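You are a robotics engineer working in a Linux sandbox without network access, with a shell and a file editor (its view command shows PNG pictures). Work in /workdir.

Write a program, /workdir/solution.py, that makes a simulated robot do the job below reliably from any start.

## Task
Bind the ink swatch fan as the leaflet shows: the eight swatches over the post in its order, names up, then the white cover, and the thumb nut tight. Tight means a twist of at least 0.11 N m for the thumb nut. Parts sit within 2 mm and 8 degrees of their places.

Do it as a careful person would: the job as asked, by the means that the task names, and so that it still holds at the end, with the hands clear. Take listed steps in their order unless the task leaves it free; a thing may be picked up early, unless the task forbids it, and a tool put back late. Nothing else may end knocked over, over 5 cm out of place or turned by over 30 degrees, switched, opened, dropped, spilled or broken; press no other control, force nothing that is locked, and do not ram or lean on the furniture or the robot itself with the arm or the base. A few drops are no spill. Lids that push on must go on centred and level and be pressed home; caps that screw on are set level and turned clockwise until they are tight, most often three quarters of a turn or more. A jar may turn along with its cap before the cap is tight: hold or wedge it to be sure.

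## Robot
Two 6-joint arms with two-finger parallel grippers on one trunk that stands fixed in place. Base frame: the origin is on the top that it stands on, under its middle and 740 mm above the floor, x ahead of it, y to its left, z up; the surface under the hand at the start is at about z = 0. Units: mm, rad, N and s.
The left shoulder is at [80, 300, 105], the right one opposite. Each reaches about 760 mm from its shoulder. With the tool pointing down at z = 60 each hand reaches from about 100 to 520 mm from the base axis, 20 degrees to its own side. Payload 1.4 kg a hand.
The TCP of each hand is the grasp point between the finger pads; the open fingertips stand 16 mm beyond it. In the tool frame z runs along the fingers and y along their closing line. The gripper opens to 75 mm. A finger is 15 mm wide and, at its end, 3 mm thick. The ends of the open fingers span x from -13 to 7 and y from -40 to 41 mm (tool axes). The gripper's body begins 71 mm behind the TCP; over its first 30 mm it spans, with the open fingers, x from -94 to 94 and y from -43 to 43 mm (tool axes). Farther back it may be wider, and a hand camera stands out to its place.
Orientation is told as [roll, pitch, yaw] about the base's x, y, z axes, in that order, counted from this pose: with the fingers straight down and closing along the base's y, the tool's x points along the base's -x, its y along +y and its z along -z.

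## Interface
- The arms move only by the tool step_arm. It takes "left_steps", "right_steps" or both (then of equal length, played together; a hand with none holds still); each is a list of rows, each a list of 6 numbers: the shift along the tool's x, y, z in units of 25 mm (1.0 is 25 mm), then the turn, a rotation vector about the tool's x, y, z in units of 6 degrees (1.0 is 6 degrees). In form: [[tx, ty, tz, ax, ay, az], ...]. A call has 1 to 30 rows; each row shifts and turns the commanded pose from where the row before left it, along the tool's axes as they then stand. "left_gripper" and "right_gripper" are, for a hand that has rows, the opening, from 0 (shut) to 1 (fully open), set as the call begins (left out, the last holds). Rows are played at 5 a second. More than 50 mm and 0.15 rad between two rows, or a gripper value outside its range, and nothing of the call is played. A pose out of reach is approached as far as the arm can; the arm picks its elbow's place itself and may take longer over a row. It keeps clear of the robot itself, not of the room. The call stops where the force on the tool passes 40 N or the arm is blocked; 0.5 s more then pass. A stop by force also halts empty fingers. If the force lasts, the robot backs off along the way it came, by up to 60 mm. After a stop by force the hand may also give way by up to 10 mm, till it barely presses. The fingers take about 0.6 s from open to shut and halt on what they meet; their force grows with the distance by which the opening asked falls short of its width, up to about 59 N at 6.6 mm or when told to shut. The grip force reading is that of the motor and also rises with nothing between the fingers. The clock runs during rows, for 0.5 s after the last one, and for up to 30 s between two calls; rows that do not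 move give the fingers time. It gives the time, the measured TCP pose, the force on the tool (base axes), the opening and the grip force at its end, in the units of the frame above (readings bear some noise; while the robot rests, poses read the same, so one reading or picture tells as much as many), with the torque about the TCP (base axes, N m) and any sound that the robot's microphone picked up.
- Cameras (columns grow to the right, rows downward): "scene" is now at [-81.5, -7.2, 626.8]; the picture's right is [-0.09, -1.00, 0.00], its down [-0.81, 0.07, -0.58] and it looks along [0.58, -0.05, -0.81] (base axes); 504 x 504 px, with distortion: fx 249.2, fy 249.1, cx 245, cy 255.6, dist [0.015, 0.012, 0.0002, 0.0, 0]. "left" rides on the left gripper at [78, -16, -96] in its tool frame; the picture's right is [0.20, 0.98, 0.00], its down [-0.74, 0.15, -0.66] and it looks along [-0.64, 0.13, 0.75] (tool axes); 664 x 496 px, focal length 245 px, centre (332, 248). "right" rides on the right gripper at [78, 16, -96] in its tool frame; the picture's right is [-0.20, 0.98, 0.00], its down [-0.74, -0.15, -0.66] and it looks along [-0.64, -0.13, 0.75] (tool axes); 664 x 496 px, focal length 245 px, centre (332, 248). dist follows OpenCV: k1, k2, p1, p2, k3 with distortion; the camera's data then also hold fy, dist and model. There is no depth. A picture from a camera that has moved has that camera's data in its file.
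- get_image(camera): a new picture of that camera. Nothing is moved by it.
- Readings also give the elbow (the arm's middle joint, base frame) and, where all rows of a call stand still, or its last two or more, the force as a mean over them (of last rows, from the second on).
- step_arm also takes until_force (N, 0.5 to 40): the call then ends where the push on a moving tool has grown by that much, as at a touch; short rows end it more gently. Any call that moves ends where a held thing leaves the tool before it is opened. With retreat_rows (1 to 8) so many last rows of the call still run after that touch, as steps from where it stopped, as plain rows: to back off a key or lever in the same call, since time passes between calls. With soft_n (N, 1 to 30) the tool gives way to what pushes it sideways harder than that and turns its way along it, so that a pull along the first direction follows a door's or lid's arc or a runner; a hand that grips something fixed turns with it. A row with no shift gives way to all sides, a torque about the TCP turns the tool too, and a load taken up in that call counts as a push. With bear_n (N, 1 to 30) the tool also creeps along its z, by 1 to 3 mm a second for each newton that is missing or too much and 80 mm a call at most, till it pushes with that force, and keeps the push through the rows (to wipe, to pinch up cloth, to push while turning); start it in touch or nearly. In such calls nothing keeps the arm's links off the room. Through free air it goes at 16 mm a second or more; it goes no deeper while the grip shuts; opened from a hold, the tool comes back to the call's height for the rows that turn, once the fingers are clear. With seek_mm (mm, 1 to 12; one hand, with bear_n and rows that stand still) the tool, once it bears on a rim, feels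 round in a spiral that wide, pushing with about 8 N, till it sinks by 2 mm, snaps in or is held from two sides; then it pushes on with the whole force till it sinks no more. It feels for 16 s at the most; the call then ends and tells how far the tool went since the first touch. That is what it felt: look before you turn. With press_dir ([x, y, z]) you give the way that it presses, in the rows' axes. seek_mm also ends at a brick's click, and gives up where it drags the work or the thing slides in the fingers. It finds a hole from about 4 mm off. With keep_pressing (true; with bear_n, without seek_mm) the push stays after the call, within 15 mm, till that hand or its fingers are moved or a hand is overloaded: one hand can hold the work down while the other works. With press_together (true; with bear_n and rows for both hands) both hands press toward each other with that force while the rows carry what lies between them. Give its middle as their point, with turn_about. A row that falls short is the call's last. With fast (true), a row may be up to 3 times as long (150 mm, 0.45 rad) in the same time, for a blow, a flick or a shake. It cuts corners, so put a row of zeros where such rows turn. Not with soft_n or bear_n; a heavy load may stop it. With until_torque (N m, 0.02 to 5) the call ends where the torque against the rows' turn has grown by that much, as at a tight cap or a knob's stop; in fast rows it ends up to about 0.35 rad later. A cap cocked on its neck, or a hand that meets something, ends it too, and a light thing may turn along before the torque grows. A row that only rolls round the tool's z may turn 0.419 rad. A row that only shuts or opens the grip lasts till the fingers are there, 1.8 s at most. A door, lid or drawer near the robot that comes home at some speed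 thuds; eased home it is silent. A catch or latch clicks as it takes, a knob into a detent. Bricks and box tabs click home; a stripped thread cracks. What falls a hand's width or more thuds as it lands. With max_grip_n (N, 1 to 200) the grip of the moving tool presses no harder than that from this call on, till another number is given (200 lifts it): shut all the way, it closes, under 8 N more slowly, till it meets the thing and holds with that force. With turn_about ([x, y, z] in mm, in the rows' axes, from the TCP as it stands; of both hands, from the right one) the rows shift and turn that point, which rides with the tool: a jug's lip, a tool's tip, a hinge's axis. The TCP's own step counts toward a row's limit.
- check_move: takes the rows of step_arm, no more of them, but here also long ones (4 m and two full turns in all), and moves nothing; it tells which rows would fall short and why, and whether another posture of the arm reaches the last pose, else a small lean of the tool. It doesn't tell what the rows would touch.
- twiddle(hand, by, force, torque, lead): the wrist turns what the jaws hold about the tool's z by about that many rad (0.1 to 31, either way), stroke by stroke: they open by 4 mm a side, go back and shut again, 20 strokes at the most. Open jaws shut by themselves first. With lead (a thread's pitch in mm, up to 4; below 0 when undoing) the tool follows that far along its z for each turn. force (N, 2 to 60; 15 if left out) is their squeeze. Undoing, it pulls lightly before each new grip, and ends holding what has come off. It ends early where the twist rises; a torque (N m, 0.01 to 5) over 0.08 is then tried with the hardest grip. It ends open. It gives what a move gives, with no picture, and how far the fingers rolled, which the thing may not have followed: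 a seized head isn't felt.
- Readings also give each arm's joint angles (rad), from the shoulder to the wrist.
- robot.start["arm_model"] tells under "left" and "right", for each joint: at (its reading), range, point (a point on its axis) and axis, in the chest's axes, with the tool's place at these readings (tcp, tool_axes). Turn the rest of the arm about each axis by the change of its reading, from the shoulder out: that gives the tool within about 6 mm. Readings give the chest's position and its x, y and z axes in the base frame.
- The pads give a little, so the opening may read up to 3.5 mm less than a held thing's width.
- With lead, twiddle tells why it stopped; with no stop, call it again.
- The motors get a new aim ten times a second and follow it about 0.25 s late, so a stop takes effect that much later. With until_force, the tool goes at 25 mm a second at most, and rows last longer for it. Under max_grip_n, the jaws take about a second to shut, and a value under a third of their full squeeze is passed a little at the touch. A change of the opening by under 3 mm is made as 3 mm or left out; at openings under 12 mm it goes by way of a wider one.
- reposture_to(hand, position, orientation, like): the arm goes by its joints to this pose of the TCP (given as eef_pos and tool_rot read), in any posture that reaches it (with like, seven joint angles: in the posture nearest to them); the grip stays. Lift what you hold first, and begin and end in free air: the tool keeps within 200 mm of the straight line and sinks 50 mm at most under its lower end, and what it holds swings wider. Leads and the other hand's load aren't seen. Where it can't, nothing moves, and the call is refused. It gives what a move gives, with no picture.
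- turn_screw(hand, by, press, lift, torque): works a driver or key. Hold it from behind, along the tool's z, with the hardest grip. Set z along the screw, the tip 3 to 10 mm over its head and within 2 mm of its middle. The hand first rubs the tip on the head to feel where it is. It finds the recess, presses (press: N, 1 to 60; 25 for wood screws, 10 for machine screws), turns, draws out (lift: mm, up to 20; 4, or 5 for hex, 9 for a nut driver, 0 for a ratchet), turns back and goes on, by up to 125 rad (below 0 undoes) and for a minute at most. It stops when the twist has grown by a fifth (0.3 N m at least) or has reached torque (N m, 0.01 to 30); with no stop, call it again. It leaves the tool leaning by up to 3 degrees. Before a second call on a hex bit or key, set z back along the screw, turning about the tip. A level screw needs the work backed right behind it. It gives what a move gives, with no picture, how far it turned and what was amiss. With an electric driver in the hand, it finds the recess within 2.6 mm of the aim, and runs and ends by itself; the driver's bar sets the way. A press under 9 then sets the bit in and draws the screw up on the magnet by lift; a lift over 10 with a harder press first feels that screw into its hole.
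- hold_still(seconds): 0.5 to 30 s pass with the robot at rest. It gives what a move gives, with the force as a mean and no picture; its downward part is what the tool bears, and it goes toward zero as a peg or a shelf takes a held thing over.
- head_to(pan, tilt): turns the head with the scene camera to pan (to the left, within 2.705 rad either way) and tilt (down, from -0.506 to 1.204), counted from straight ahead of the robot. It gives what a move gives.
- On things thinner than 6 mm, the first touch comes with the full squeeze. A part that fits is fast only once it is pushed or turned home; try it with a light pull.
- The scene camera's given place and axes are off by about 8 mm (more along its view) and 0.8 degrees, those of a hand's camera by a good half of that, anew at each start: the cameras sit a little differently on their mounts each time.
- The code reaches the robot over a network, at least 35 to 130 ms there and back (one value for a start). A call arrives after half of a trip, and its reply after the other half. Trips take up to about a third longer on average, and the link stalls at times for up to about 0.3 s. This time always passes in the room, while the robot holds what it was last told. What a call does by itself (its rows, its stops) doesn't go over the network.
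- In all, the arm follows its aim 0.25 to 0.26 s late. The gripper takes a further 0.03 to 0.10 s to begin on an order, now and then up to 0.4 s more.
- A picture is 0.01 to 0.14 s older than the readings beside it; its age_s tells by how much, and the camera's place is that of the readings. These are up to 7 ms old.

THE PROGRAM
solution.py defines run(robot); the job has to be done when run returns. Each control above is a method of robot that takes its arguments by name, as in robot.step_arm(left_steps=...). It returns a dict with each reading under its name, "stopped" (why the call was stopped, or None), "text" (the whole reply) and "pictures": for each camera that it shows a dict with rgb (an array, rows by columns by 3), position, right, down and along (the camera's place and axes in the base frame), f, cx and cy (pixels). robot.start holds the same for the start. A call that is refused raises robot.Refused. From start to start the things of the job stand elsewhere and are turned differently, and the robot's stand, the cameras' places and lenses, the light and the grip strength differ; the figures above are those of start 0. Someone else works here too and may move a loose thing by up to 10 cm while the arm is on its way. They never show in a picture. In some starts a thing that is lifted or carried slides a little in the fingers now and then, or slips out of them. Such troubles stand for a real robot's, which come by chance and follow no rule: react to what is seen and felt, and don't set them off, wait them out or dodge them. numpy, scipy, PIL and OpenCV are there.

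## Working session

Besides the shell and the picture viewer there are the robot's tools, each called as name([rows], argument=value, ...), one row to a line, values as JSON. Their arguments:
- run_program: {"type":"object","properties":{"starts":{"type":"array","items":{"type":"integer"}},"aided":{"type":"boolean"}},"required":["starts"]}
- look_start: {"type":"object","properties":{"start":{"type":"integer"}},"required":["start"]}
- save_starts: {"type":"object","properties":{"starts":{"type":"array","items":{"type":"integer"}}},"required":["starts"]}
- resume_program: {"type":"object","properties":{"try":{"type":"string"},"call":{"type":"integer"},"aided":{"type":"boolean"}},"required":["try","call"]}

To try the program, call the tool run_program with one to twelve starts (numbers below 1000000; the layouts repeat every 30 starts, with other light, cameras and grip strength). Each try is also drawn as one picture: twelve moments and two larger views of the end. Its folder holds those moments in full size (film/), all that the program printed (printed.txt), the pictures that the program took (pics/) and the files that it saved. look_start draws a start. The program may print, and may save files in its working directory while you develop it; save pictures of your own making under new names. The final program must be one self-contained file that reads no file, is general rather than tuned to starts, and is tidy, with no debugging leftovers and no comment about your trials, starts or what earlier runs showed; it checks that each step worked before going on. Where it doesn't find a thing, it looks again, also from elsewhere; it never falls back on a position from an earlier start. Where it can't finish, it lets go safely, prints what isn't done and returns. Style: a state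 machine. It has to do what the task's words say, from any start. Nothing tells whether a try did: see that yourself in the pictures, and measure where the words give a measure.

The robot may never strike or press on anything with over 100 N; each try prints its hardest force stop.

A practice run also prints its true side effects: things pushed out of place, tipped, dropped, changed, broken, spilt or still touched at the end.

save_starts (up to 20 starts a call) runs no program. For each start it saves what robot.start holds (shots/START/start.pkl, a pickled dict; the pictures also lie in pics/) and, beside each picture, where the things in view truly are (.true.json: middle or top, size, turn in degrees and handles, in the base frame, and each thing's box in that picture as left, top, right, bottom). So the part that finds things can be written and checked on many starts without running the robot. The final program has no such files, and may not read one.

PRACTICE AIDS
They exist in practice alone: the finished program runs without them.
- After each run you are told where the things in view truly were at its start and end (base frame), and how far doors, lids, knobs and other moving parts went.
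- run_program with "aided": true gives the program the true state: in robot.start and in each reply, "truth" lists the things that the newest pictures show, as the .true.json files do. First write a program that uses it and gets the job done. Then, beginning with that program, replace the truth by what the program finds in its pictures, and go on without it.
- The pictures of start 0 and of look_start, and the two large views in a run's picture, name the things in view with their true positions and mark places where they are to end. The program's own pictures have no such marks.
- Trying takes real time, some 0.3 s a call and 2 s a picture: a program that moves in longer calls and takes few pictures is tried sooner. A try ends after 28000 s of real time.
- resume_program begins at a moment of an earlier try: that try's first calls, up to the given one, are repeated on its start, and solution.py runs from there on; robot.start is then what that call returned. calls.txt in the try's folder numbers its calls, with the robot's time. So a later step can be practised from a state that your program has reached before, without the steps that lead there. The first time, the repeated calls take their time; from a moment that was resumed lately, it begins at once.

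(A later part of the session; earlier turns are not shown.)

```bash
cd /workdir && ls && cat src/f_job.py
```

```text
__pycache__
dev
pics
runs
shots
solution.py
src
start0
view


# ---------------------------------------------------------------- the job

GRIP_FORCE = 25.0
PIVOTING_FORCE = 10.0   # lets a plate turn between the pads
TURNING_FORCE = 35.0    # the pads slip on the nut at well over the twist asked for
SNUG, TIGHT = 0.09, 0.16    # N m beyond the wrist's friction; the task asks for 0.11
THREAD_PITCH = 1.0
AROUND_NUT = 45.0       # the opening between strokes
SEATING_DEPTH = 12.0    # the push on the nut that keeps the fan from riding up on the jig's low blocks
MAX_ATTEMPTS, MAX_TOUCHES, MAX_STROKES = 20, 14, 30
HEAD_POSES = ((0.0, 0.95), (0.45, 0.95), (-0.45, 0.95), (0.0, 0.7))
LOOKOUTS = ((-30, -190), (40, -150), (30, 220), (-40, 160))     # from the jig
FAR_LOOKOUTS = ((-110, 0), (40, 0), (-90, -300), (70, -300), (70, 320), (-90, 320))


class Job:
    """A state machine: each state is a method that returns the next one, or None at the end."""

    def __init__(self, robot):
        self.robot = robot
        self.arms = [Arm(robot, "left"), Arm(robot, "right")]
        self.arm = self.arms[0]     # the one at work
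        self.table = self.planner = self.grasp = self.place = None
        self.in_the_way = None      # a part that is being moved to make room for the next one
        self.attempts = dict.fromkeys(PARTS, 0)
        self.interruptions = 0
        self.strokes = []           # the wrist's twist as read along each stroke on the nut
        self.tight = False
        self.stray = np.zeros(3)    # how far the post has been seen from its place

    @property
    def name(self):
        """The part at hand."""
        return self.in_the_way or PARTS[len(self.table.bound)]

    @property
    def part(self):
        return self.table.loose.get(self.name)

    def attempt(self):
        """Count another attempt at the part at hand; False when there have been too many."""
        self.attempts[self.name] += 1
        return self.attempts[self.name] <= MAX_ATTEMPTS

    def step(self, state):
        try:
            return state()
        except (Interrupted, self.robot.Refused) as reason:
            print(f"{state.__name__}: {reason}")
            self.interruptions += 1
            if state == self.give_up:
                return self.report
            return self.recover if self.table and self.attempt() else self.give_up

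    # ------------------------------------------------------------ moves and looks

    def travel(self, arm, tool, via=(), **options):
        """Go up, across and down to a pose, with the other arm out of the way."""
        for other in self.arms:
            if other is not arm and np.linalg.norm(other.tool[:2, 3] - tool[:2, 3]) < 330:
                self.park(other)
        self.arm = arm
        arm.arrive(*[raised(point, arm.held) for point in (arm.tool, *via, tool)], tool, **options)

    def park(self, arm):
        """Raise a hand and draw it back, at most a little beyond its end of the board."""
        beyond = self.table.jig[1, 3] * arm.outside + BOARD_LENGTH / 2 + 130 if self.table else 0
        home = arm.pointing(np.array([280, np.clip(beyond, 330, 440) * arm.outside, 200]), PITCHES[2])
        if np.linalg.norm(arm.tool[:3, 3] - home[:3, 3]) > 30:
            arm.move(shifted(raised(arm.tool), 15 * UP), home, step=35)

    def look_at(self, point, variant=0):
        """Look at a point on the table with a hand camera; other variants look from elsewhere."""
        arm, tool = self.planner.lookout(point, variant)
        self.travel(arm, tool, opening=FULL_OPENING)
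        return self.table.observe(arm)

    def look_from_above(self):
        for arm in self.arms:
            self.park(arm)
        return self.robot.get_image(camera="scene")["pictures"]["scene"]

    def check_load(self):
        """Look at the held part; interrupts the state if it is gone or can't be made out."""
        if not (self.arm.holds() and any("load" in self.table.observe(self.arm).seen for _ in range(2))):
            raise Interrupted(f"the {self.name} part isn't as it was in the fingers")

    def release(self):
        self.arm.grip(clear_opening(self.name))
        self.arm.held = None
        self.arm.move(raised(self.arm.tool))

    def on_post(self, bottom, aim=(0, 0, 0)):
        """The tool's pose that holds the load level around the post, its underside at a height."""
        held, seat = self.arm.held, self.planner.seat(self.name).frame
        seat = shifted(seat, aim + (bottom + held.shape.size[2] - seat[2, 3]) * UP)
        if self.name == "nut":
            seat = flat_pose(*seat[:3, 3], yaw_of(self.arm.pointing(seat[:3, 3]) @ held.frame))
        return seat @ inverse(held.frame)

    def miss(self):
        """Where the load's hole opens, counted from the top of the post."""
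        load = self.arm.loads[0]
        mouth = carry(load.frame, (HOLE_AT * (load.name != "nut"), 0, -load.shape.size[2]))
        return mouth - self.table.post

    def surround_nut(self, last_roll, shift=(0, 0, 0)):
        """Bring the open fingers beside the nut on the post, or a shift away from there, and turn them to a roll."""
        arm, height = self.arm, self.table.nut.position[2] - 6

        def around(roll, lift=0.0):
            return shifted(self.planner.around_post(arm, self.grasp.pitch, roll, height + lift), shift)

        if np.linalg.norm((arm.tool - around(0))[:2, 3]) > 20:
            self.travel(arm, around(0, 20), opening=AROUND_NUT)
        roll = wrap(yaw_of(arm.tool) - yaw_of(around(0)))
        arm.follow([around(r, 3) for r in np.linspace(roll, last_roll, 3 + int(abs(last_roll - roll) / 0.13))],
                   opening=AROUND_NUT)
        arm.arrive(around(last_roll))

    def grip_nut(self):
        self.arm.grip(0, rows=4, max_grip_n=TURNING_FORCE)
        if abs(self.arm.opening - grip_width("nut")) > 3:
            raise Interrupted("the nut isn't between the fingers")

    def let_go_of_nut(self, depth):
        """Open the fingers, and then ease a push of some depth."""
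        command = self.arm.command
        self.arm.play([command, shifted(command, (depth - PRESS_DEPTH) * UP)], AROUND_NUT)

    # ------------------------------------------------------------ finding things

    def survey(self):
        """Map the table with the scene camera."""
        for pan, tilt in HEAD_POSES:
            self.robot.head_to(pan=pan, tilt=tilt)
            self.table = survey(self.look_from_above())
            if self.table:
                self.planner = Planner(self.table, self.arms)
                return self.calibrate
        return self.give_up

    def calibrate(self):
        """Look over the board with both hands, which shows how far their readings are off."""
        for offset in LOOKOUTS:
            self.table.find_missing(self.look_at(self.table.jig[:3, 3] + (*offset, 0)))
        return self.locate

    def locate(self):
        """Make sure that a hand camera has seen the next part and which end has the hole."""
        for variant in range(3):
            if self.part is None or self.part.known:
                break
            self.look_at(self.part.position, (variant + self.interruptions) % 3)
        if self.part and self.part.known:
            return self.plan
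        self.table.reject(self.name)
        return self.search

    def search(self):
        """Look for a part that isn't where it was: from above, then with the hands."""
        if not self.attempt():
            return self.give_up
        self.table.find_missing(self.table.scene_view(self.look_from_above()))
        for offset in LOOKOUTS + FAR_LOOKOUTS:
            if self.part:
                return self.locate
            self.table.find_missing(self.look_at(self.table.jig[:3, 3] + (*offset, 0)))
        self.table.rejected.clear()
        self.table.last_places.pop(self.name, None)
        return self.locate

    # ------------------------------------------------------------ carrying

    def plan(self):
        """Choose a grasp, and a place to lay the part out if it can't go straight to the post."""
        if self.in_the_way:
            self.in_the_way = None
            return self.locate
        if not self.attempt():
            return self.give_up
        if np.abs(self.part.corners() - self.planner.seat(self.name).corners()).max() < 3 and not self.part.face_down:
            return self.confirm
        plan = self.planner.plan(self.part)
        if plan is None:
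            self.in_the_way, plan = self.planner.make_room(self.part) or (None, None)
        if plan is None:
            return self.drag
        self.grasp, self.place = plan
        log("plan", self.name, self.grasp.arm.side, round(np.degrees(self.grasp.pitch)), self.grasp.along, self.grasp.play, self.grasp.level, None if self.place is None else (self.place[:3, 3], round(np.degrees(yaw_of(self.place)))))
        return self.pick

    def pick(self):
        """Bring the fingers beside the part, shut them and lift it."""
        arm, planned = self.grasp.arm, self.part
        normal = planned.frame[:3, 2]
        self.planner.setbacks[self.name, self.grasp.key] += 1
        self.travel(arm, shifted(self.planner.reach_down(self.grasp, planned)[0], 22 * normal),
                    opening=clear_opening(self.name, self.grasp.play))
        for _ in range(5):
            seen = self.name in self.table.observe(arm).seen
            if not seen:
                self.table.doubt(self.name)
            if not (seen and self.part.resembles(planned)):
                arm.move(raised(arm.tool))
                return self.locate
            tool, room = self.planner.reach_down(self.grasp, self.part)
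            miss = twist_between(arm.tool, shifted(tool, 5 * normal))
            if np.linalg.norm(miss[:3]) < 2.2 and np.linalg.norm(miss[3:]) < 0.015:
                break
            arm.arrive(shifted(tool, 5 * normal))
        else:
            raise Interrupted(f"the hand doesn't get to the {self.name} part")
        arm.sink(shifted(tool, -PRESS_DEPTH * (room < 0.5) * UP))
        arm.grip(0, rows=5, max_grip_n=GRIP_FORCE)
        log("grip", arm.opening, arm.reading("grasp_force"), tw(twist_between(tool, arm.tool)))
        if self.name != "nut" and abs(arm.opening - thickness(self.name)) < 1.2:
            return self.topple
        part = self.table.loose.pop(self.name)
        arm.held = part.at(inverse(arm.tool) @ part.frame)
        if arm.holds():
            arm.move(shifted(arm.tool, 25 * UP), step=10)
        self.check_load()
        self.planner.setbacks[self.name, self.grasp.key] -= 1
        log("in hand", arm.held.frame[:3, 3])
        return self.deliver

    def deliver(self):
        """Choose what becomes of the load."""
        if self.place is not None:
            return self.lay_out
        return self.turn_over if self.arm.held.face_down else self.thread

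    def set_aside(self):
        """Find a place for a load that has to be taken anew."""
        self.place = self.planner.place_for(self.arm)
        return self.give_up if self.place is None else self.lay_out

    def drag(self):
        """Drag a part that can't be taken where it lies towards the open board, with a light push on its top."""
        way = self.planner.drag(self.part)
        log("drag", way and (way[0].side, way[1][:3, 3], way[2][:3, 3]))
        if way:
            arm, start, end = way
            self.travel(arm, shifted(start, 20 * UP), opening=DRAGGING_OPENING)
            if self.name in self.table.observe(arm).seen:
                arm.arrive(shifted(start, 8 * UP))
                arm.sink(shifted(start, -2 * PRESS_DEPTH * UP))
                arm.move(shifted(end, -2 * PRESS_DEPTH * UP), step=3)
                log("dragged", arm.tool[:3, 3] - end[:3, 3], arm.reading("ft_force"))
                self.part.frame = shifted(self.part.frame, (arm.tool - start)[:3, 3] * (1, 1, 0))
            arm.move(raised(arm.tool))
        self.table.doubt(self.name)
        return self.locate

    def lay_out(self):
        """Lay the part down on the board, to take it again by a better hold."""
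        arm = self.arm
        self.travel(arm, shifted(setting_down(arm.held, self.place), 12 * UP))
        self.table.observe(arm)
        if not arm.holds():
            raise Interrupted(f"the {self.name} part is no longer in the fingers")
        arm.sink(setting_down(arm.held, self.place))
        self.table.let_go(arm.held.at(self.place))
        self.release()
        self.table.observe(arm)
        log("laid", self.part and self.part.known, self.part and tw(twist_between(self.place, self.part.frame)))
        return self.locate

    def topple(self):
        """A plate that lay aslant has come upright between the pads: stand it on the board and tip it on its back."""
        arm, part = self.arm, self.table.loose.pop(self.name)
        back = np.sign(arm.tool[:3, 1] @ part.frame[:3, 2]) * (1 if part.face_down else -1)
        arm.held = part.at(inverse(arm.tool) @ self.grasp.seen_as(part))
        place = self.planner.place_for(arm)
        if place is None:
            raise Interrupted(f"there is no room to lay the {self.name} part down")
        standing = setting_down(arm.held, place) @ pose((0, -back * PLATE_WIDTH / 2, 0))
        self.travel(arm, shifted(standing, 12 * UP))
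        self.table.let_go(Thing(self.name, place, ROUGHLY, part.hole_clue))
        arm.held = None
        self.table.observe(arm)
        arm.sink(standing)
        arm.grip(DRAGGING_OPENING)
        arm.move(shifted(standing, 22 * UP), shifted(standing @ pose((0, 25 * back, 0)), 45 * UP), step=5)
        log("toppled", place[:3, 3], back)
        return self.locate

    def turn_over(self):
        """Stand a part that lies face down on its end or rim, and lay it over on its back."""
        arm = self.arm
        place = self.planner.turning_place(arm, arm.held)
        if place is None:
            return self.set_aside
        standing = shifted(turning_over(arm.held, place)[0], 18 * UP)
        self.travel(arm, standing, via=arm.path(arm.joints, arm.solve(standing)[0], 90, 0.3))
        self.check_load()
        tools = turning_over(arm.held, place)
        arm.sink(tools[0], max_grip_n=PIVOTING_FORCE)
        log("standing", place[:3, 3], round(np.degrees(yaw_of(place))), tw(twist_between(tools[0], arm.tool)), arm.reading("ft_force"), arm.reading("grasp_force"), arm.joints)
        self.table.let_go(Thing(self.name, place, ROUGHLY, arm.held.hole_clue))
        arm.held = None
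        if self.name == "nut":
            # It waits between the opened fingers while they swing back to take it for the rest of the turn.
            arm.grip(clear_opening("nut", TIGHT_PLAY))
            arm.follow([shifted(tool, -2 * UP) for tool in tools])
            arm.grip(0, rows=7)
            log("second hold", arm.opening, tw(twist_between(tools[-1], arm.tool)))
            tools.reverse()
        arm.follow(tools)
        log("laid over", tw(twist_between(tools[-1], arm.tool)), arm.reading("ft_force"), arm.opening)
        self.release()
        self.table.observe(arm)
        log("turned", self.part and (self.part.known, self.part.face_down), self.part and tw(twist_between(place, self.part.frame)))
        return self.locate

    def recover(self):
        """After a stop or a slip: go on with what the hand still holds, or else look for it."""
        arm = self.arm
        if self.table.nut:
            arm.grip(AROUND_NUT)
            arm.held = None
            arm.move(raised(arm.tool))
            return self.regrip
        if arm.held:
            arm.grip(0, rows=4)
        if arm.holds():
            seen = "load" in self.table.observe(arm).seen
            miss = self.miss()
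            if miss[2] > -2 or np.linalg.norm(miss[:2]) > 3 or arm.held.face_down:
                arm.move(raised(arm.tool, arm.held), step=10)
                return self.deliver if seen and self.place is None else self.set_aside
            # What is already around the post stays there, as lifting it would take the stack along.
            if self.name == "nut":
                return self.start_nut
        near_post = arm.held and not self.in_the_way and np.linalg.norm(self.miss()[:2]) < 15
        if arm.held and not near_post:
            self.table.let_go(arm.loads[0])
        self.table.doubt(self.name)
        self.release()
        return self.confirm if near_post else self.locate

    # ------------------------------------------------------------ binding

    def thread(self):
        """Let the hole down on the post in light touches till it slips over."""
        arm, is_nut = self.arm, self.name == "nut"
        self.travel(arm, self.on_post(POST_TOP + 9))
        self.check_load()
        bias = np.zeros(3)
        for touch in range(MAX_TOUCHES):
            sweep = 0.25 * np.sqrt(max(touch - 3, 0)) * np.array([np.cos(2.4 * touch), np.sin(2.4 * touch), 0])
            aim = bias + sweep
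            if arm.solve(self.on_post(POST_TOP))[1] < 0:
                break
            for _ in range(3):
                arm.arrive(self.on_post(POST_TOP + 4, aim))
                if np.linalg.norm((self.miss() - aim)[:2]) < 1.0:
                    break
            arm.sink(self.on_post(POST_TOP - 7, aim), step=1)
            if -4 < self.miss()[2] < -1.5 and not is_nut:
                arm.sink(self.on_post(POST_TOP - 10, aim), step=1)
            self.check_load()
            miss, lean = self.miss(), tilt_of(arm.loads[0].frame)
            log("touch", miss, "aim", aim, round(np.degrees(lean), 1), arm.reading("ft_force"), arm.held.frame[:3, 3])
            if miss[2] < (-2 if is_nut else -3.5):
                if np.linalg.norm(miss[:2]) < 3 and (is_nut or lean < np.radians(3)):
                    return self.start_nut if is_nut else self.lower
            elif abs(miss[2]) < 2:
                # The part rests on the post, so its seen height tells how deep the camera misjudges it.
                ray = self.table.post - arm.camera[:3, 3]
                bias += 0.6 * (np.clip(ray * miss[2] / ray[2], -2, 2) - bias)
        return self.set_aside

    def lower(self):
        """Guide the plate down between the pins and let it go just over the stack."""
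        arm, stack = self.arm, self.table.top.position[2]
        low = self.on_post(stack)
        arm.sink(shifted(low, (stack + 1 - carry(low, FINGER_ENDS)[:, 2].min()) * UP), step=3)
        self.check_load()
        log("lowered", self.miss()[:2], tw(twist_between(self.planner.seat(self.name).frame, arm.loads[0].frame)), arm.reading("ft_force"))
        if tilt_of(arm.loads[0].frame) > np.radians(5):
            raise Interrupted(f"the {self.name} part is caught on a pin")
        self.release()
        return self.confirm

    def confirm(self):
        """See that the part lies at its place on the post."""
        seat = self.planner.seat(self.name)
        for variant in range(3):
            view = self.look_at(seat.position, variant) if variant else self.table.observe(self.arm)
            if self.table.accept(view, seat):
                log("bound", tw(twist_between(self.table.jig, seat.frame)))
                return self.regrip if self.table.nut else self.locate
        self.table.let_go(seat)
        return self.locate

    def start_nut(self):
        """The nut has caught on the thread; from here on it is turned and never lifted."""
        nut = self.arm.loads[0]
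        self.table.nut = nut.at(flat_pose(*self.table.post[:2], nut.position[2], 0), ON_POST)
        self.arm.held = None
        self.arm.grip(0, rows=1, max_grip_n=TURNING_FORCE)
        return self.turn_nut

    def turn_nut(self):
        """One clockwise stroke under a push, cut short when the twist shows the nut tight.

        It also ends when the pads begin to roll off a nut that has stopped turning.
        """
        arm, post = self.arm, self.table.post
        start, depth = arm.tool, SEATING_DEPTH if self.strokes else PRESS_DEPTH
        room = wrap(yaw_of(start) - yaw_of(arm.pointing(post))) - self.planner.roll_range(self.grasp)[0]
        angles = np.linspace(0, room, 2 + int(room / 0.125))
        idle = np.median(sum(self.strokes[:4], []) or [0.1])
        self.strokes.append([])
        # Near the end the twist is read more often: it rises fast, and ripples as the pads slip over the ridges.
        for section in np.array_split(angles, len(angles) // 2 if self.table.nut_is_down else 1 + len(angles) // 7):
            arm.follow([shifted(turned_about(post, -angle * UP) @ start,
                                -(depth + THREAD_PITCH * angle / (2 * np.pi)) * UP) for angle in section])
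            self.strokes[-1].append(arm.reading("torque")[2])
            twists = np.array(sum(self.strokes[-3:], [])) - idle
            self.tight = (twists > TIGHT).sum() >= 2
            rolling_off = section[-1] > 0.5 and np.linalg.norm((arm.tool - start)[:2, 3]) > 2
            if self.tight or rolling_off and twists[-3:].max() > SNUG:
                break
        log("stroke", round(room, 2), self.strokes[-1], arm.opening, arm.tool[:3, 3] - post, "idle", round(idle, 3))
        self.table.nut.frame = shifted(self.table.nut.frame, -THREAD_PITCH * section[-1] / (2 * np.pi) * UP)
        self.let_go_of_nut(depth)
        return self.inspect if self.tight else self.regrip

    def regrip(self):
        """Turn the open hand back, see how far down the nut is, and take it for another stroke."""
        self.tight = False
        if len(self.strokes) >= MAX_STROKES:
            return self.give_up
        self.surround_nut(self.planner.roll_range(self.grasp)[1])
        view = self.table.observe(self.arm)
        log("nut", "nut" in view.seen, round(self.table.nut.position[2] - NUT_HEIGHT - self.table.top.position[2], 1))
        if "nut" not in view.seen and self.table.sight_nut(view) and self.attempt():
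            return self.inspect
        self.grip_nut()
        return self.turn_nut

    def inspect(self):
        """Sight the nut from two sides: the fan has to lie in its jig, and a tight nut on the cover."""
        table, lines = self.table, []
        first, last = self.planner.roll_range(self.grasp)
        for roll in (last, last - 2, first, 0):
            self.surround_nut(roll, 12 * UP)
            lines += filter(None, [table.sight_nut(table.observe(self.arm))])
            if len(lines) == 2:
                break
        else:
            return self.regrip
        position = crossing(lines)
        table.nut.frame = flat_pose(*table.post[:2], position[2], 0)
        self.stray = position - table.nut.position
        log("inspect", self.stray[:2], round(position[2] - NUT_HEIGHT - table.top.position[2], 2))
        if np.linalg.norm(self.stray) > 1.8 or self.tight and not table.nut_is_down:
            return self.reseat if self.attempt() else self.regrip
        return self.finish if self.tight else self.regrip

    def reseat(self):
        """The fan has ridden up on the jig's blocks: take it by the nut and rub it about its place till it drops in."""
        arm, jig = self.arm, self.table.jig
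        self.tight = False
        lengthwise = wrap(2 * (yaw_of(jig) - yaw_of(arm.pointing(self.table.post)))) / 2
        self.surround_nut(np.clip(lengthwise, *self.planner.roll_range(self.grasp)), self.stray)
        self.table.observe(arm)
        self.surround_nut(np.clip(lengthwise, *self.planner.roll_range(self.grasp)), self.stray)
        home = shifted(arm.tool, -self.stray - SEATING_DEPTH * UP)
        self.grip_nut()
        rub = [(4 * np.cos(t), 4 * np.sin(6 * t), 0) for t in np.linspace(0, 2 * np.pi, 58)] + [(0, 0, 0)] * 2
        arm.follow([shifted(home, jig[:3, :3] @ point) for point in rub])
        self.let_go_of_nut(SEATING_DEPTH)
        return self.inspect

    # ------------------------------------------------------------ ending

    def finish(self):
        for arm in self.arms:
            self.park(arm)
        return self.report

    def give_up(self):
        """Set down what is held, on the board or else on what lies under it, and take the hands away."""
        arm, self.tight = self.arm, False
        if arm.holds():
            self.place = self.planner.place_for(arm)
            if self.place is None:
                corners = arm.loads[0].corners()
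                drop = (corners[:, 2] - self.table.heights(corners)).min()
                arm.move(shifted(arm.tool, (3 - drop) * UP), step=5)
            else:
                self.travel(arm, setting_down(arm.held, self.place))
        arm.grip(FULL_OPENING)
        arm.held = None
        return self.finish

    def report(self):
        left = PARTS[len(self.table.bound):] if self.table else PARTS
        if self.tight:
            print("The fan is bound and its nut is tight.")
        elif self.table and self.table.nut:
            print("Not done: the nut is on the post, but not known to be tight with the fan in its jig.")
        else:
            print("Not done: these parts are not on the post:", ", ".join(left))


def run(robot):
    job = Job(robot)
    state = job.survey
    while state:
        state = job.step(state)
```

```bash
cd /workdir && diff -r dev/src_041 src
```

```text
diff -r dev/src_041/a_geometry.py src/a_geometry.py
119a120,125
> def crossing(lines):
>     """The point nearest to some lines, each a point and a direction."""
>     across = [np.eye(3) - np.outer(along, along) / (along @ along) for _, along in lines]
>     return np.linalg.solve(sum(across), sum(plane @ point for plane, (point, _) in zip(across, lines)))
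> 
> 
diff -r dev/src_041/d_table.py src/d_table.py
7c7
< ON_POST = spread(0.25, 0.25, 1, 0.2, 0.2, 0.1)
---
> ON_POST, OFF_POST = spread(0.25, 0.25, 1, 0.2, 0.2, 0.1), spread(7, 7, 2, 0.5, 0.5, 0.1)
93a94,98
>     @property
>     def nut_is_down(self):
>         """Whether the nut is on the cover, or within about a turn of it."""
>         return self.nut.position[2] - NUT_HEIGHT - self.top.position[2] < 1.2
> 
264a270,274
> 
>     def sight_nut(self, view):
>         """The line of sight to the nut, even if the post has moved: the eye and a direction; or None."""
>         fit = "table" in view.seen and refit(view, self.nut, [(self.nut.frame, OFF_POST)], ())
>         return (view.eye, fit[0].position - view.eye) if fit else None
diff -r dev/src_041/f_job.py src/f_job.py
9a10,11
> AROUND_NUT = 45.0       # the opening between strokes
> SEATING_DEPTH = 12.0    # the push on the nut that keeps the fan from riding up on the jig's low blocks
28a31
>         self.stray = np.zeros(3)    # how far the post has been seen from its place
105a109,132
>     def surround_nut(self, last_roll, shift=(0, 0, 0)):
>         """Bring the open fingers beside the nut on the post, or a shift away from there, and turn them to a roll."""
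>         arm, height = self.arm, self.table.nut.position[2] - 6
> 
>         def around(roll, lift=0.0):
>             return shifted(self.planner.around_post(arm, self.grasp.pitch, roll, height + lift), shift)
> 
>         if np.linalg.norm((arm.tool - around(0))[:2, 3]) > 20:
>             self.travel(arm, around(0, 20), opening=AROUND_NUT)
>         roll = wrap(yaw_of(arm.tool) - yaw_of(around(0)))
>         arm.follow([around(r, 3) for r in np.linspace(roll, last_roll, 3 + int(abs(last_roll - roll) / 0.13))],
>                    opening=AROUND_NUT)
>         arm.arrive(around(last_roll))
> 
>     def grip_nut(self):
>         self.arm.grip(0, rows=4, max_grip_n=TURNING_FORCE)
>         if abs(self.arm.opening - grip_width("nut")) > 3:
>             raise Interrupted("the nut isn't between the fingers")
> 
>     def let_go_of_nut(self, depth):
>         """Open the fingers, and then ease a push of some depth."""
>         command = self.arm.command
>         self.arm.play([command, shifted(command, (depth - PRESS_DEPTH) * UP)], AROUND_NUT)
> 
296c323
<             arm.grip(clear_opening("nut"))
---
>             arm.grip(AROUND_NUT)
382c409
<         """One clockwise stroke under a light push, cut short when the twist shows the nut tight.
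---
>         """One clockwise stroke under a push, cut short when the twist shows the nut tight.
387c414
<         start = arm.tool
---
>         start, depth = arm.tool, SEATING_DEPTH if self.strokes else PRESS_DEPTH
391d417
<         snug = max(sum(self.strokes[-1:], [0])) > idle + SNUG
393,396c419,422
<         # The twist ripples as the pads slip over the nut's ridges, so a snug nut is felt in shorter sections.
<         for section in np.array_split(angles, len(angles) // 2 if snug else 1 + len(angles) // 7):
<             arm.follow([pose(post - (PRESS_DEPTH + THREAD_PITCH * angle / (2 * np.pi)) * UP,
<                              turn(-angle * UP)) @ shifted(start, -post) for angle in section])
---
>         # Near the end the twist is read more often: it rises fast, and ripples as the pads slip over the ridges.
>         for section in np.array_split(angles, len(angles) // 2 if self.table.nut_is_down else 1 + len(angles) // 7):
>             arm.follow([shifted(turned_about(post, -angle * UP) @ start,
>                                 -(depth + THREAD_PITCH * angle / (2 * np.pi)) * UP) for angle in section])
401c427
<             if self.tight or rolling_off and twists.max() > SNUG:
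---
>             if self.tight or rolling_off and twists[-3:].max() > SNUG:
405,406c431,432
<         arm.grip(clear_opening("nut") + 8, rows=2)
<         return self.regrip
---
>         self.let_go_of_nut(depth)
>         return self.inspect if self.tight else self.regrip
409,425c435
<         """Turn the open hand back and look at the nut: it is done, or is taken for another stroke."""
<         arm, nut = self.arm, self.table.nut
<         last_roll = self.planner.roll_range(self.grasp)[1]
< 
<         def around(roll, lift=0.0):
<             return self.planner.around_post(arm, self.grasp.pitch, roll, nut.position[2] - 6 + lift)
< 
<         if np.linalg.norm(arm.tool[:3, 3] - around(0)[:3, 3]) > 12:
<             self.travel(arm, around(0, 20), opening=clear_opening("nut") + 8)
<         roll = wrap(yaw_of(arm.tool) - yaw_of(around(0)))
<         arm.follow([around(r, 3) for r in np.linspace(roll, last_roll, 3 + int((last_roll - roll) / 0.13))])
<         arm.arrive(around(last_roll))
<         seen = "nut" in self.table.observe(arm).seen
<         gap = nut.position[2] - NUT_HEIGHT - self.table.top.position[2]
<         log("nut", seen, round(gap, 1), arm.tool[:3, 3] - around(last_roll)[:3, 3])
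<         if seen and self.tight and gap < 2:
<             return self.finish
---
>         """Turn the open hand back, see how far down the nut is, and take it for another stroke."""
429,431c439,444
<         arm.grip(0, rows=4, max_grip_n=TURNING_FORCE)
<         if abs(arm.opening - grip_width("nut")) > 3:
<             raise Interrupted("the nut isn't between the fingers")
---
>         self.surround_nut(self.planner.roll_range(self.grasp)[1])
>         view = self.table.observe(self.arm)
>         log("nut", "nut" in view.seen, round(self.table.nut.position[2] - NUT_HEIGHT - self.table.top.position[2], 1))
>         if "nut" not in view.seen and self.table.sight_nut(view) and self.attempt():
>             return self.inspect
>         self.grip_nut()
433a447,480
>     def inspect(self):
>         """Sight the nut from two sides: the fan has to lie in its jig, and a tight nut on the cover."""
>         table, lines = self.table, []
>         first, last = self.planner.roll_range(self.grasp)
>         for roll in (last, last - 2, first, 0):
>             self.surround_nut(roll, 12 * UP)
>             lines += filter(None, [table.sight_nut(table.observe(self.arm))])
>             if len(lines) == 2:
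>                 break
>         else:
>             return self.regrip
>         position = crossing(lines)
>         table.nut.frame = flat_pose(*table.post[:2], position[2], 0)
>         self.stray = position - table.nut.position
>         log("inspect", self.stray[:2], round(position[2] - NUT_HEIGHT - table.top.position[2], 2))
>         if np.linalg.norm(self.stray) > 1.8 or self.tight and not table.nut_is_down:
>             return self.reseat if self.attempt() else self.regrip
>         return self.finish if self.tight else self.regrip
> 
>     def reseat(self):
>         """The fan has ridden up on the jig's blocks: take it by the nut and rub it about its place till it drops in."""
>         arm, jig = self.arm, self.table.jig
>         self.tight = False
>         lengthwise = wrap(2 * (yaw_of(jig) - yaw_of(arm.pointing(self.table.post)))) / 2
>         self.surround_nut(np.clip(lengthwise, *self.planner.roll_range(self.grasp)), self.stray)
>         self.table.observe(arm)
>         self.surround_nut(np.clip(lengthwise, *self.planner.roll_range(self.grasp)), self.stray)
>         home = shifted(arm.tool, -self.stray - SEATING_DEPTH * UP)
>         self.grip_nut()
>         rub = [(4 * np.cos(t), 4 * np.sin(6 * t), 0) for t in np.linspace(0, 2 * np.pi, 58)] + [(0, 0, 0)] * 2
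>         arm.follow([shifted(home, jig[:3, :3] @ point) for point in rub])
>         self.let_go_of_nut(SEATING_DEPTH)
>         return self.inspect
> 
443c490
<         arm = self.arm
---
>         arm, self.tight = self.arm, False
461c508
<             print("Not done: the nut is on the post, but not known to be tight.")
---
>             print("Not done: the nut is on the post, but not known to be tight with the fan in its jig.")
```

```bash
cd /workdir && cp -r src dev/src_045 && cat dev/ed.py && sed -n 378,436p dev/src_041/f_job.py && sed -n 85,100p src/d_table.py && grep -n "ON_POST\|OFF_POST\|crossing\|nut_is_down" src/*.py
```

```text
def sub(p,a,b):
    s=open(p).read(); assert s.count(a)==1,(p,a,s.count(a)); open(p,'w').write(s.replace(a,b))
def span(p,a,b,new):
    s=open(p).read(); i=s.index(a); j=s.index(b,i) if b else len(s); open(p,'w').write(s[:i]+new+s[j:])
A,B,C,D,E,F=['/workdir/src/'+n+'.py' for n in 'a_geometry b_vision c_arm d_table e_plan f_job'.split()]
        self.arm.grip(0, rows=1, max_grip_n=TURNING_FORCE)
        return self.turn_nut

    def turn_nut(self):
        """One clockwise stroke under a light push, cut short when the twist shows the nut tight.

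        It also ends when the pads begin to roll off a nut that has stopped turning.
        """
        arm, post = self.arm, self.table.post
        start = arm.tool
        room = wrap(yaw_of(start) - yaw_of(arm.pointing(post))) - self.planner.roll_range(self.grasp)[0]
        angles = np.linspace(0, room, 2 + int(room / 0.125))
        idle = np.median(sum(self.strokes[:4], []) or [0.1])
        snug = max(sum(self.strokes[-1:], [0])) > idle + SNUG
        self.strokes.append([])
        # The twist ripples as the pads slip over the nut's ridges, so a snug nut is felt in shorter sections.
        for section in np.array_split(angles, len(angles) // 2 if snug else 1 + len(angles) // 7):
            arm.follow([pose(post - (PRESS_DEPTH + THREAD_PITCH * angle / (2 * np.pi)) * UP,
                             turn(-angle * UP)) @ shifted(start, -post) for angle in section])
            self.strokes[-1].append(arm.reading("torque")[2])
            twists = np.array(sum(self.strokes[-3:], [])) - idle
            self.tight = (twists > TIGHT).sum() >= 2
            rolling_off = section[-1] > 0.5 and np.linalg.norm((arm.tool - start)[:2, 3]) > 2
            if self.tight or rolling_off and twists.max() > SNUG:
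                break
        log("stroke", round(room, 2), self.strokes[-1], arm.opening, arm.tool[:3, 3] - post, "idle", round(idle, 3))
        self.table.nut.frame = shifted(self.table.nut.frame, -THREAD_PITCH * section[-1] / (2 * np.pi) * UP)
        arm.grip(clear_opening("nut") + 8, rows=2)
        return self.regrip

    def regrip(self):
        """Turn the open hand back and look at the nut: it is done, or is taken for another stroke."""
        arm, nut = self.arm, self.table.nut
        last_roll = self.planner.roll_range(self.grasp)[1]

        def around(roll, lift=0.0):
            return self.planner.around_post(arm, self.grasp.pitch, roll, nut.position[2] - 6 + lift)

        if np.linalg.norm(arm.tool[:3, 3] - around(0)[:3, 3]) > 12:
            self.travel(arm, around(0, 20), opening=clear_opening("nut") + 8)
        roll = wrap(yaw_of(arm.tool) - yaw_of(around(0)))
        arm.follow([around(r, 3) for r in np.linspace(roll, last_roll, 3 + int((last_roll - roll) / 0.13))])
        arm.arrive(around(last_roll))
        seen = "nut" in self.table.observe(arm).seen
        gap = nut.position[2] - NUT_HEIGHT - self.table.top.position[2]
        log("nut", seen, round(gap, 1), arm.tool[:3, 3] - around(last_roll)[:3, 3])
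        if seen and self.tight and gap < 2:
            return self.finish
        self.tight = False
        if len(self.strokes) >= MAX_STROKES:
            return self.give_up
        arm.grip(0, rows=4, max_grip_n=TURNING_FORCE)
        if abs(arm.opening - grip_width("nut")) > 3:
            raise Interrupted("the nut isn't between the fingers")
        return self.turn_nut

    # ------------------------------------------------------------ ending

    def finish(self):
                         for name in ("blocks", "bars")]
        self.back = Thing("back", self.jig, lying(0.2, 0.1))
        self.post = carry(self.jig, (HOLE_AT, 0, POST_TOP - BACK_TOP))

    @property
    def top(self):
        """The uppermost plate in the jig."""
        return self.bound[-1] if self.bound else self.back

    @property
    def nut_is_down(self):
        """Whether the nut is on the cover, or within about a turn of it."""
        return self.nut.position[2] - NUT_HEIGHT - self.top.position[2] < 1.2

    def solids(self):
        return [self.back, *self.bound, *self.loose.values()] + [self.nut] * bool(self.nut)
src/a_geometry.py:120:def crossing(lines):
src/d_table.py:7:ON_POST, OFF_POST = spread(0.25, 0.25, 1, 0.2, 0.2, 0.1), spread(7, 7, 2, 0.5, 0.5, 0.1)
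src/d_table.py:95:    def nut_is_down(self):
src/d_table.py:215:        seen = seat.at(shifted(seat.frame, 5 * is_nut * UP), ON_POST if is_nut else lying(1, 1))
src/d_table.py:273:        fit = "table" in view.seen and refit(view, self.nut, [(self.nut.frame, OFF_POST)], ())
src/f_job.py:403:        self.table.nut = nut.at(flat_pose(*self.table.post[:2], nut.position[2], 0), ON_POST)
src/f_job.py:420:        for section in np.array_split(angles, len(angles) // 2 if self.table.nut_is_down else 1 + len(angles) // 7):
src/f_job.py:458:        position = crossing(lines)
src/f_job.py:462:        if np.linalg.norm(self.stray) > 1.8 or self.tight and not table.nut_is_down:
```

```bash
cd /workdir && cat src/c_arm.py
```

```text
# ---------------------------------------------------------------- the arms

JOINTS = [0, 1, 3, 4, 5, 6]     # the places of the six real joints in the robot's lists
JOINT_FRICTION = np.array([6, 12, 12, 9, 7, 10]) * 1e-3   # how far a joint trails its command
MAX_LAG = 0.025                                           # how far it sags besides
HAND_POINTS = np.array([(0, 0, 0), (78, 0, -96), (-78, 0, -96)])    # the TCP, the camera, the gripper's back
FOOT_ROOM = np.array([145, 88])     # how far the first two keep from the arms' feet
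RISKY = 0.04    # what counts as the margin of a pose that the robot may refuse for being close to itself


class Interrupted(Exception):
    """A step didn't go as meant."""


class Kinematics:
    """One arm's joint geometry, as the motors read it."""

    def __init__(self, model, chest):
        self.rest = np.array(model["at"])[JOINTS]
        self.limits = np.array(model["range"])[JOINTS]
        self.points = np.array(model["point"])[JOINTS] + chest
        self.axes = np.array(model["axis"])[JOINTS]
        self.axes /= np.linalg.norm(self.axes, axis=1, keepdims=True)
        self.tool = pose(np.array(model["tcp"]) + chest, square_up(np.array(model["tool_axes"]).T))
        roll_point, roll_axis = self.points[5], self.axes[5]
        wrist = roll_point + roll_axis * ((self.points[4] - roll_point) @ roll_axis)
        self.wrist = carry(inverse(self.tool), wrist)
        outward = np.cross(self.axes[1], UP)
        plane = [(p - self.points[0]) @ outward + 1j * p[2] for p in (*self.points[1:4], wrist)]
        self.shoulder, self.links = plane[0], np.diff(plane)
        tool_z = self.tool[:3, 2]
        self.signs = np.sign([self.axes[0] @ UP, -1, -1, -1,
                              np.cross(self.axes[4], tool_z) @ self.axes[1], roll_axis @ tool_z])
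        self.rest_angles = self.angles(self.tool)[0]

    def forward(self, joints):
        """The tool's pose, and each joint's axis and a point on it."""
        frame, points, axes = np.eye(4), [], []
        for point, axis, angle in zip(self.points, self.axes, joints - self.rest):
            points.append(carry(frame, point))
            axes.append(frame[:3, :3] @ axis)
            spin = turn(axis * angle)
            frame = frame @ pose(point - spin @ point, spin)
        return frame @ self.tool, np.array(points), np.array(axes)

    def angles(self, tool):
        """Geometric angles of the six joints for a pose, and the elbow's bend."""
        wrist = carry(tool, self.wrist)
        radial = wrist[:2] - self.points[0, :2]
        heading = np.arctan2(radial[1], radial[0])
        x_axis, _, z_axis = tool[:3, :3].T @ turn(heading * UP)
        hand = np.angle(z_axis[0] + 1j * z_axis[2])
        upper, fore, last = np.abs(self.links)
        span = np.hypot(*radial) + 1j * wrist[2] - last * np.exp(1j * hand) - self.shoulder
        bend = np.arccos(np.clip((abs(span) ** 2 - upper ** 2 - fore ** 2) / (2 * upper * fore), -1, 1))
        lift = np.angle(span) + np.arctan2(fore * np.sin(bend), upper + fore * np.cos(bend))
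        swing_axis = np.array([np.sin(hand), 0, -np.cos(hand)])
        roll = np.arctan2(np.cross(swing_axis, x_axis) @ z_axis, swing_axis @ x_axis)
        return np.array([heading, lift, -bend, hand - lift + bend, np.arcsin(z_axis[1]), roll]), bend

    def solve(self, tool):
        """Joint angles for a pose, and their margin to a limit, the stretched arm, the feet or the trunk."""
        angles, bend = self.angles(tool)
        joints = self.rest + self.signs * wrap(angles - self.rest_angles)
        x, y, _ = carry(tool, HAND_POINTS).T
        ahead, beside = x - self.points[0, 0], np.abs(y) - abs(self.points[0, 1])
        margins = np.r_[joints - self.limits[:, 0], self.limits[:, 1] - joints, (bend - 0.3) / 2,
                        (np.hypot(ahead, beside)[:2] - FOOT_ROOM) / 150, ahead[0] / 150,
                        RISKY + np.maximum(ahead + 10, 0) / 150]
        return joints, margins.min()

    def within_limits(self, tool):
        """The pose, turned about the TCP as far as it takes to keep every joint in its range."""
        for _ in range(30):
            joints = self.solve(tool)[0]
            excess = joints - np.clip(joints, *(self.limits + (0.01, -0.01)).T)
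            if not excess.any():
                break
            tool = pose(tool[:3, 3], self.forward(joints - 0.01 * np.sign(excess))[0][:3, :3])
        return tool


class ReadingError:
    """Kalman filter for the twist from the tool's read pose to its true pose.

    The twist is a sum of effects that follow the posture, plus a rest that fades as the arm
    moves on, plus the joints' play.
    """

    REST = spread(2.5, 2.5, 2.0, 0.5, 0.5, 0.5)
    PLAY = spread(0.7, 0.7, 0.4, 0.08, 0.08, 0.12)

    def __init__(self, kinematics, joints):
        self.kinematics, self.joints = kinematics, joints
        count = self.effects(joints).shape[1]
        self.state = np.zeros(count)
        self.covariance = np.eye(count)
        self.covariance[-6:, -6:] = self.REST

    def effects(self, joints):
        tool, points, axes = self.kinematics.forward(joints)
        tcp, outward = tool[:3, 3], np.cross(axes[1], UP)
        stretch = ((tcp - points[0]) @ outward - 330) / 120
        usual = np.array([-44 * outward - 239 * UP, -44 * outward - 199 * UP, -44 * outward])
        arms = np.array([*(tcp - points[3:] - usual), *np.zeros((8, 3)), *(tcp - points)])
        turns = np.radians([3.5 * axes[3], 2 * axes[4], 2.5 * axes[5], axes[1], axes[4], UP,
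                            0.7 * outward, 0.7 * stretch * axes[1], *(0.5 * tool[:3, :3].T),
                            *(0.8 * axes)])
        shifts = np.array([*(7 * np.eye(3)), *(2 * tool[:3, :3].T), 4 * outward, 4 * axes[1],
                           3 * stretch * outward, 2 * stretch * UP])
        return np.block([[np.cross(turns, arms), turns], [shifts, 0 * shifts], [np.eye(6)]]).T

    def memory(self, joints):
        fade = np.ones(len(self.state))
        fade[-6:] = np.exp(-np.linalg.norm((joints - self.joints) * [2, 1, 1, 1, 1, 0.6]) / 1.2)
        return fade

    def twist(self, joints):
        return self.effects(joints) @ (self.state * self.memory(joints))

    def advance(self, joints):
        """Go on to a new posture; gives the doubt about the twist there."""
        fade = self.memory(joints)
        self.joints, self.state = joints, self.state * fade
        self.covariance *= np.outer(fade, fade)
        self.covariance[-6:, -6:] += (1 - fade[-1] ** 2) * self.REST + 0.5 * self.PLAY
        effects = self.effects(joints)
        return effects @ self.covariance @ effects.T + 0.2 * self.PLAY

    def learn(self, twist, doubt, surprise, remaining):
        """Take in a measured twist; an unforeseen part of it goes to the rest that fades."""
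        self.covariance[-6:, -6:] += surprise
        gain = self.covariance @ self.effects(self.joints).T @ np.linalg.inv(doubt + surprise)
        self.state += gain @ (twist - self.twist(self.joints))
        self.covariance -= gain @ (doubt + surprise - remaining) @ gain.T


class Arm:
    """One arm with its camera. Poses given to it and by it are true poses of the tool."""

    def __init__(self, robot, side):
        self.robot, self.side = robot, side
        self.take(robot.start)
        self.kinematics = Kinematics(robot.start["arm_model"][side],
                                     np.array(robot.start["chest position"]))
        self.command = self.read_pose
        self.lag = np.zeros(6)      # of the joints behind their command, friction aside
        self.error = ReadingError(self.kinematics, self.joints)
        self.outside = 1 if side == "left" else -1
        mirror = np.array([1, self.outside, 1])
        self.nominal_mount = pose(LEFT_CAMERA_AT * mirror, square_up(
            LEFT_CAMERA_AXES * mirror[:, None] * (self.outside, 1, 1)))
        self.mount_twists = [measure_mount(robot.start["pictures"][side], self.nominal_mount)]
        self.held = None            # a Thing in the tool frame
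        self.shortfalls = []        # postures that the arm didn't get to
        self.adrift = False         # whether the last of them has left the commanded pose in doubt

    def reading(self, name):
        return self.reply[f"{self.side}_{name}"]

    def take(self, reply):
        self.reply = reply
        spin = Rotation.from_euler("xyz", self.reading("tool_rot")).as_matrix()
        self.read_pose = pose(self.reading("eef_pos"), spin @ TOOL_DOWN)

    @property
    def joints(self):
        return self.kinematics.solve(self.read_pose)[0]

    @property
    def tool(self):
        return nudge(self.read_pose, self.error.twist(self.joints))

    @property
    def opening(self):
        return self.reading("width")

    @property
    def loads(self):
        """What the hand holds, in the base frame: one thing or none."""
        return [self.held.at(self.tool @ self.held.frame)] if self.held else []

    @property
    def mount(self):
        return nudge(pose(TIP), np.median(self.mount_twists, 0)) @ pose(-TIP) @ self.nominal_mount

    @property
    def camera(self):
        return self.tool @ self.mount

    def holds(self):
        """Whether the fingers press on something as wide as the part that they have taken, even if aslant."""
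        return (self.held is not None and -7 < self.opening - grip_width(self.held.name) < 3
                and self.reading("grasp_force") > 5)

    def solve(self, tool):
        """Joint angles that bring the tool to a pose, and their margin."""
        joints, margin = self.kinematics.solve(tool)
        for _ in range(2):
            joints, margin = self.kinematics.solve(nudge(tool, -self.error.twist(joints)))
        return joints, min([margin] + [RISKY + np.linalg.norm(joints - other) / 2 for other in self.shortfalls])

    def pointing(self, position, pitch=0.0, roll=0.0):
        """The tool's pose at a position, pointing down and outwards from this arm's base."""
        heading = np.arctan2(*(position[:2] - self.kinematics.points[0, :2])[::-1])
        return pose(position, turn(heading * UP) @ turn((0, pitch, 0)) @ turn(roll * UP) @ TOOL_DOWN)

    def posture(self, joints):
        return self.kinematics.forward(joints)[0]

    def play(self, frames, opening=None, **options):
        """Command the read poses, each in a row of its own or, if it is too far for one, in several."""
        stops, rows = [self.command], []
        for frame in frames:
            twist = twist_between(stops[-1], frame)
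            count = 1 + int(max(np.linalg.norm(twist[:3]) / 48, np.linalg.norm(twist[3:]) / 0.145))
            for _ in range(count):
                shift, spin = twist.reshape(2, 3) @ stops[-1][:3, :3] / count
                rows.append(np.r_[shift / 25, np.degrees(spin) / 6].tolist())
                stops.append(nudge(stops[-1], twist / count))
        if opening is not None:
            options[f"{self.side}_gripper"] = opening / FULL_OPENING
        for first in range(0, len(rows), 30):
            self.take(self.robot.step_arm(**{f"{self.side}_steps": rows[first:first + 30]}, **options))
            self.command = stops[min(first + 30, len(rows))]
            if self.reply["stopped"]:
                self.command = self.read_pose
                raise Interrupted(self.reply["stopped"])
            if "out of reach" in self.reply["text"] or np.linalg.norm((self.command - self.read_pose)[:3, 3]) > 35:
                self.shortfalls.append(self.kinematics.solve(frames[-1])[0])
                self.command, self.adrift = self.posture(self.joints + self.lag), True
                raise Interrupted(f"the {self.side} hand fell short of its pose")

    def path(self, start, end, step, spin):
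        """Poses on the straight line between two postures, turned as the joints would turn them."""
        first, last = self.posture(start), self.posture(end)
        count = 1 + int(max(np.linalg.norm(last[:3, 3] - first[:3, 3]) / step,
                            np.linalg.norm((end - start)[[0, 4, 5]]) / spin,
                            np.linalg.norm(twist_between(first, last)[3:]) / spin))
        return [self.kinematics.within_limits(pose(first[:3, 3] + share * (last[:3, 3] - first[:3, 3]),
                                                   self.posture(start + share * (end - start))[:3, :3]))
                for share in np.arange(1, count + 1) / count]

    def friction(self, tool):
        """How far the joints trail their command while the tool sinks."""
        low, high = (self.kinematics.solve(shifted(tool, dz * UP))[0] for dz in (-5, 5))
        return JOINT_FRICTION * np.r_[1, np.sign(low - high)[1:4], 1, 1]

    def route(self, targets, step, spin=0.1):
        joints, frames = self.kinematics.solve(self.command)[0], []
        for target in targets:
            frames += self.path(joints, target, step, spin)
            joints = target
        return frames

    def move(self, *tools, step=25.0, **options):
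        """Go through the poses in straight lines."""
        self.play(self.route([self.solve(tool)[0] + self.lag for tool in tools], step), **options)
        if self.adrift:
            self.command, self.adrift = self.posture(self.joints + self.lag), False

    def arrive(self, *tools, step=25.0, **options):
        """Go through the poses, and reach the last with every joint coming from the same side.

        So the joints' friction and play are the same each time, and their lag can be learned.
        """
        friction = self.friction(tools[-1])
        targets = [self.solve(tool)[0] + self.lag for tool in tools]
        last_rows = [self.posture(targets[-1] + share * friction) for share in (-2.5, -0.5, 0.4, 0.8, 1, 1)]
        targets[-1] = targets[-1] - 2.5 * friction
        self.play(self.route(targets, step) + last_rows, **options)
        commanded = self.kinematics.solve(self.command)[0]
        change = np.clip(commanded - self.joints - friction - self.lag, -MAX_LAG, MAX_LAG)
        lag = self.lag + change * (0.9 if len(tools) > 1 else 0.45)
        self.lag = np.clip(lag, -MAX_LAG, MAX_LAG)
        # What the joints can't account for is a drift of the commanded pose as it is counted here.
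        self.command = nudge(self.command, twist_between(self.posture(commanded),
                                                         self.posture(commanded + self.lag - lag)))

    def sink(self, tool, step=4.0, **options):
        """Go on downwards to a pose after arriving over it."""
        frames = self.route([self.solve(tool)[0] + self.lag + self.friction(tool)], step)
        self.play(frames + frames[-1:], **options)

    def follow(self, tools, **options):
        """Go along closely spaced poses, leading each joint by its friction."""
        targets = np.array([self.solve(tool)[0] for tool in tools])
        lead = 0.7 * JOINT_FRICTION * np.tanh(np.gradient(targets, axis=0) / 0.002)
        self.play(self.route(targets + self.lag + lead, 25.0, 0.14), **options)

    def grip(self, opening, rows=3, **options):
        self.play([self.command] * rows, opening, **options)

    def view(self):
        """A new picture, from where the camera is thought to be."""
        picture = self.robot.get_image(camera=self.side)["pictures"][self.side]
        if len(self.mount_twists) < 3 and self.opening > FULL_OPENING - 0.5:
            self.mount_twists.append(measure_mount(picture, self.nominal_mount))
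        view = View(picture, self.tool, self.mount)
        view.mask_gripper(self.opening)
        return view
```

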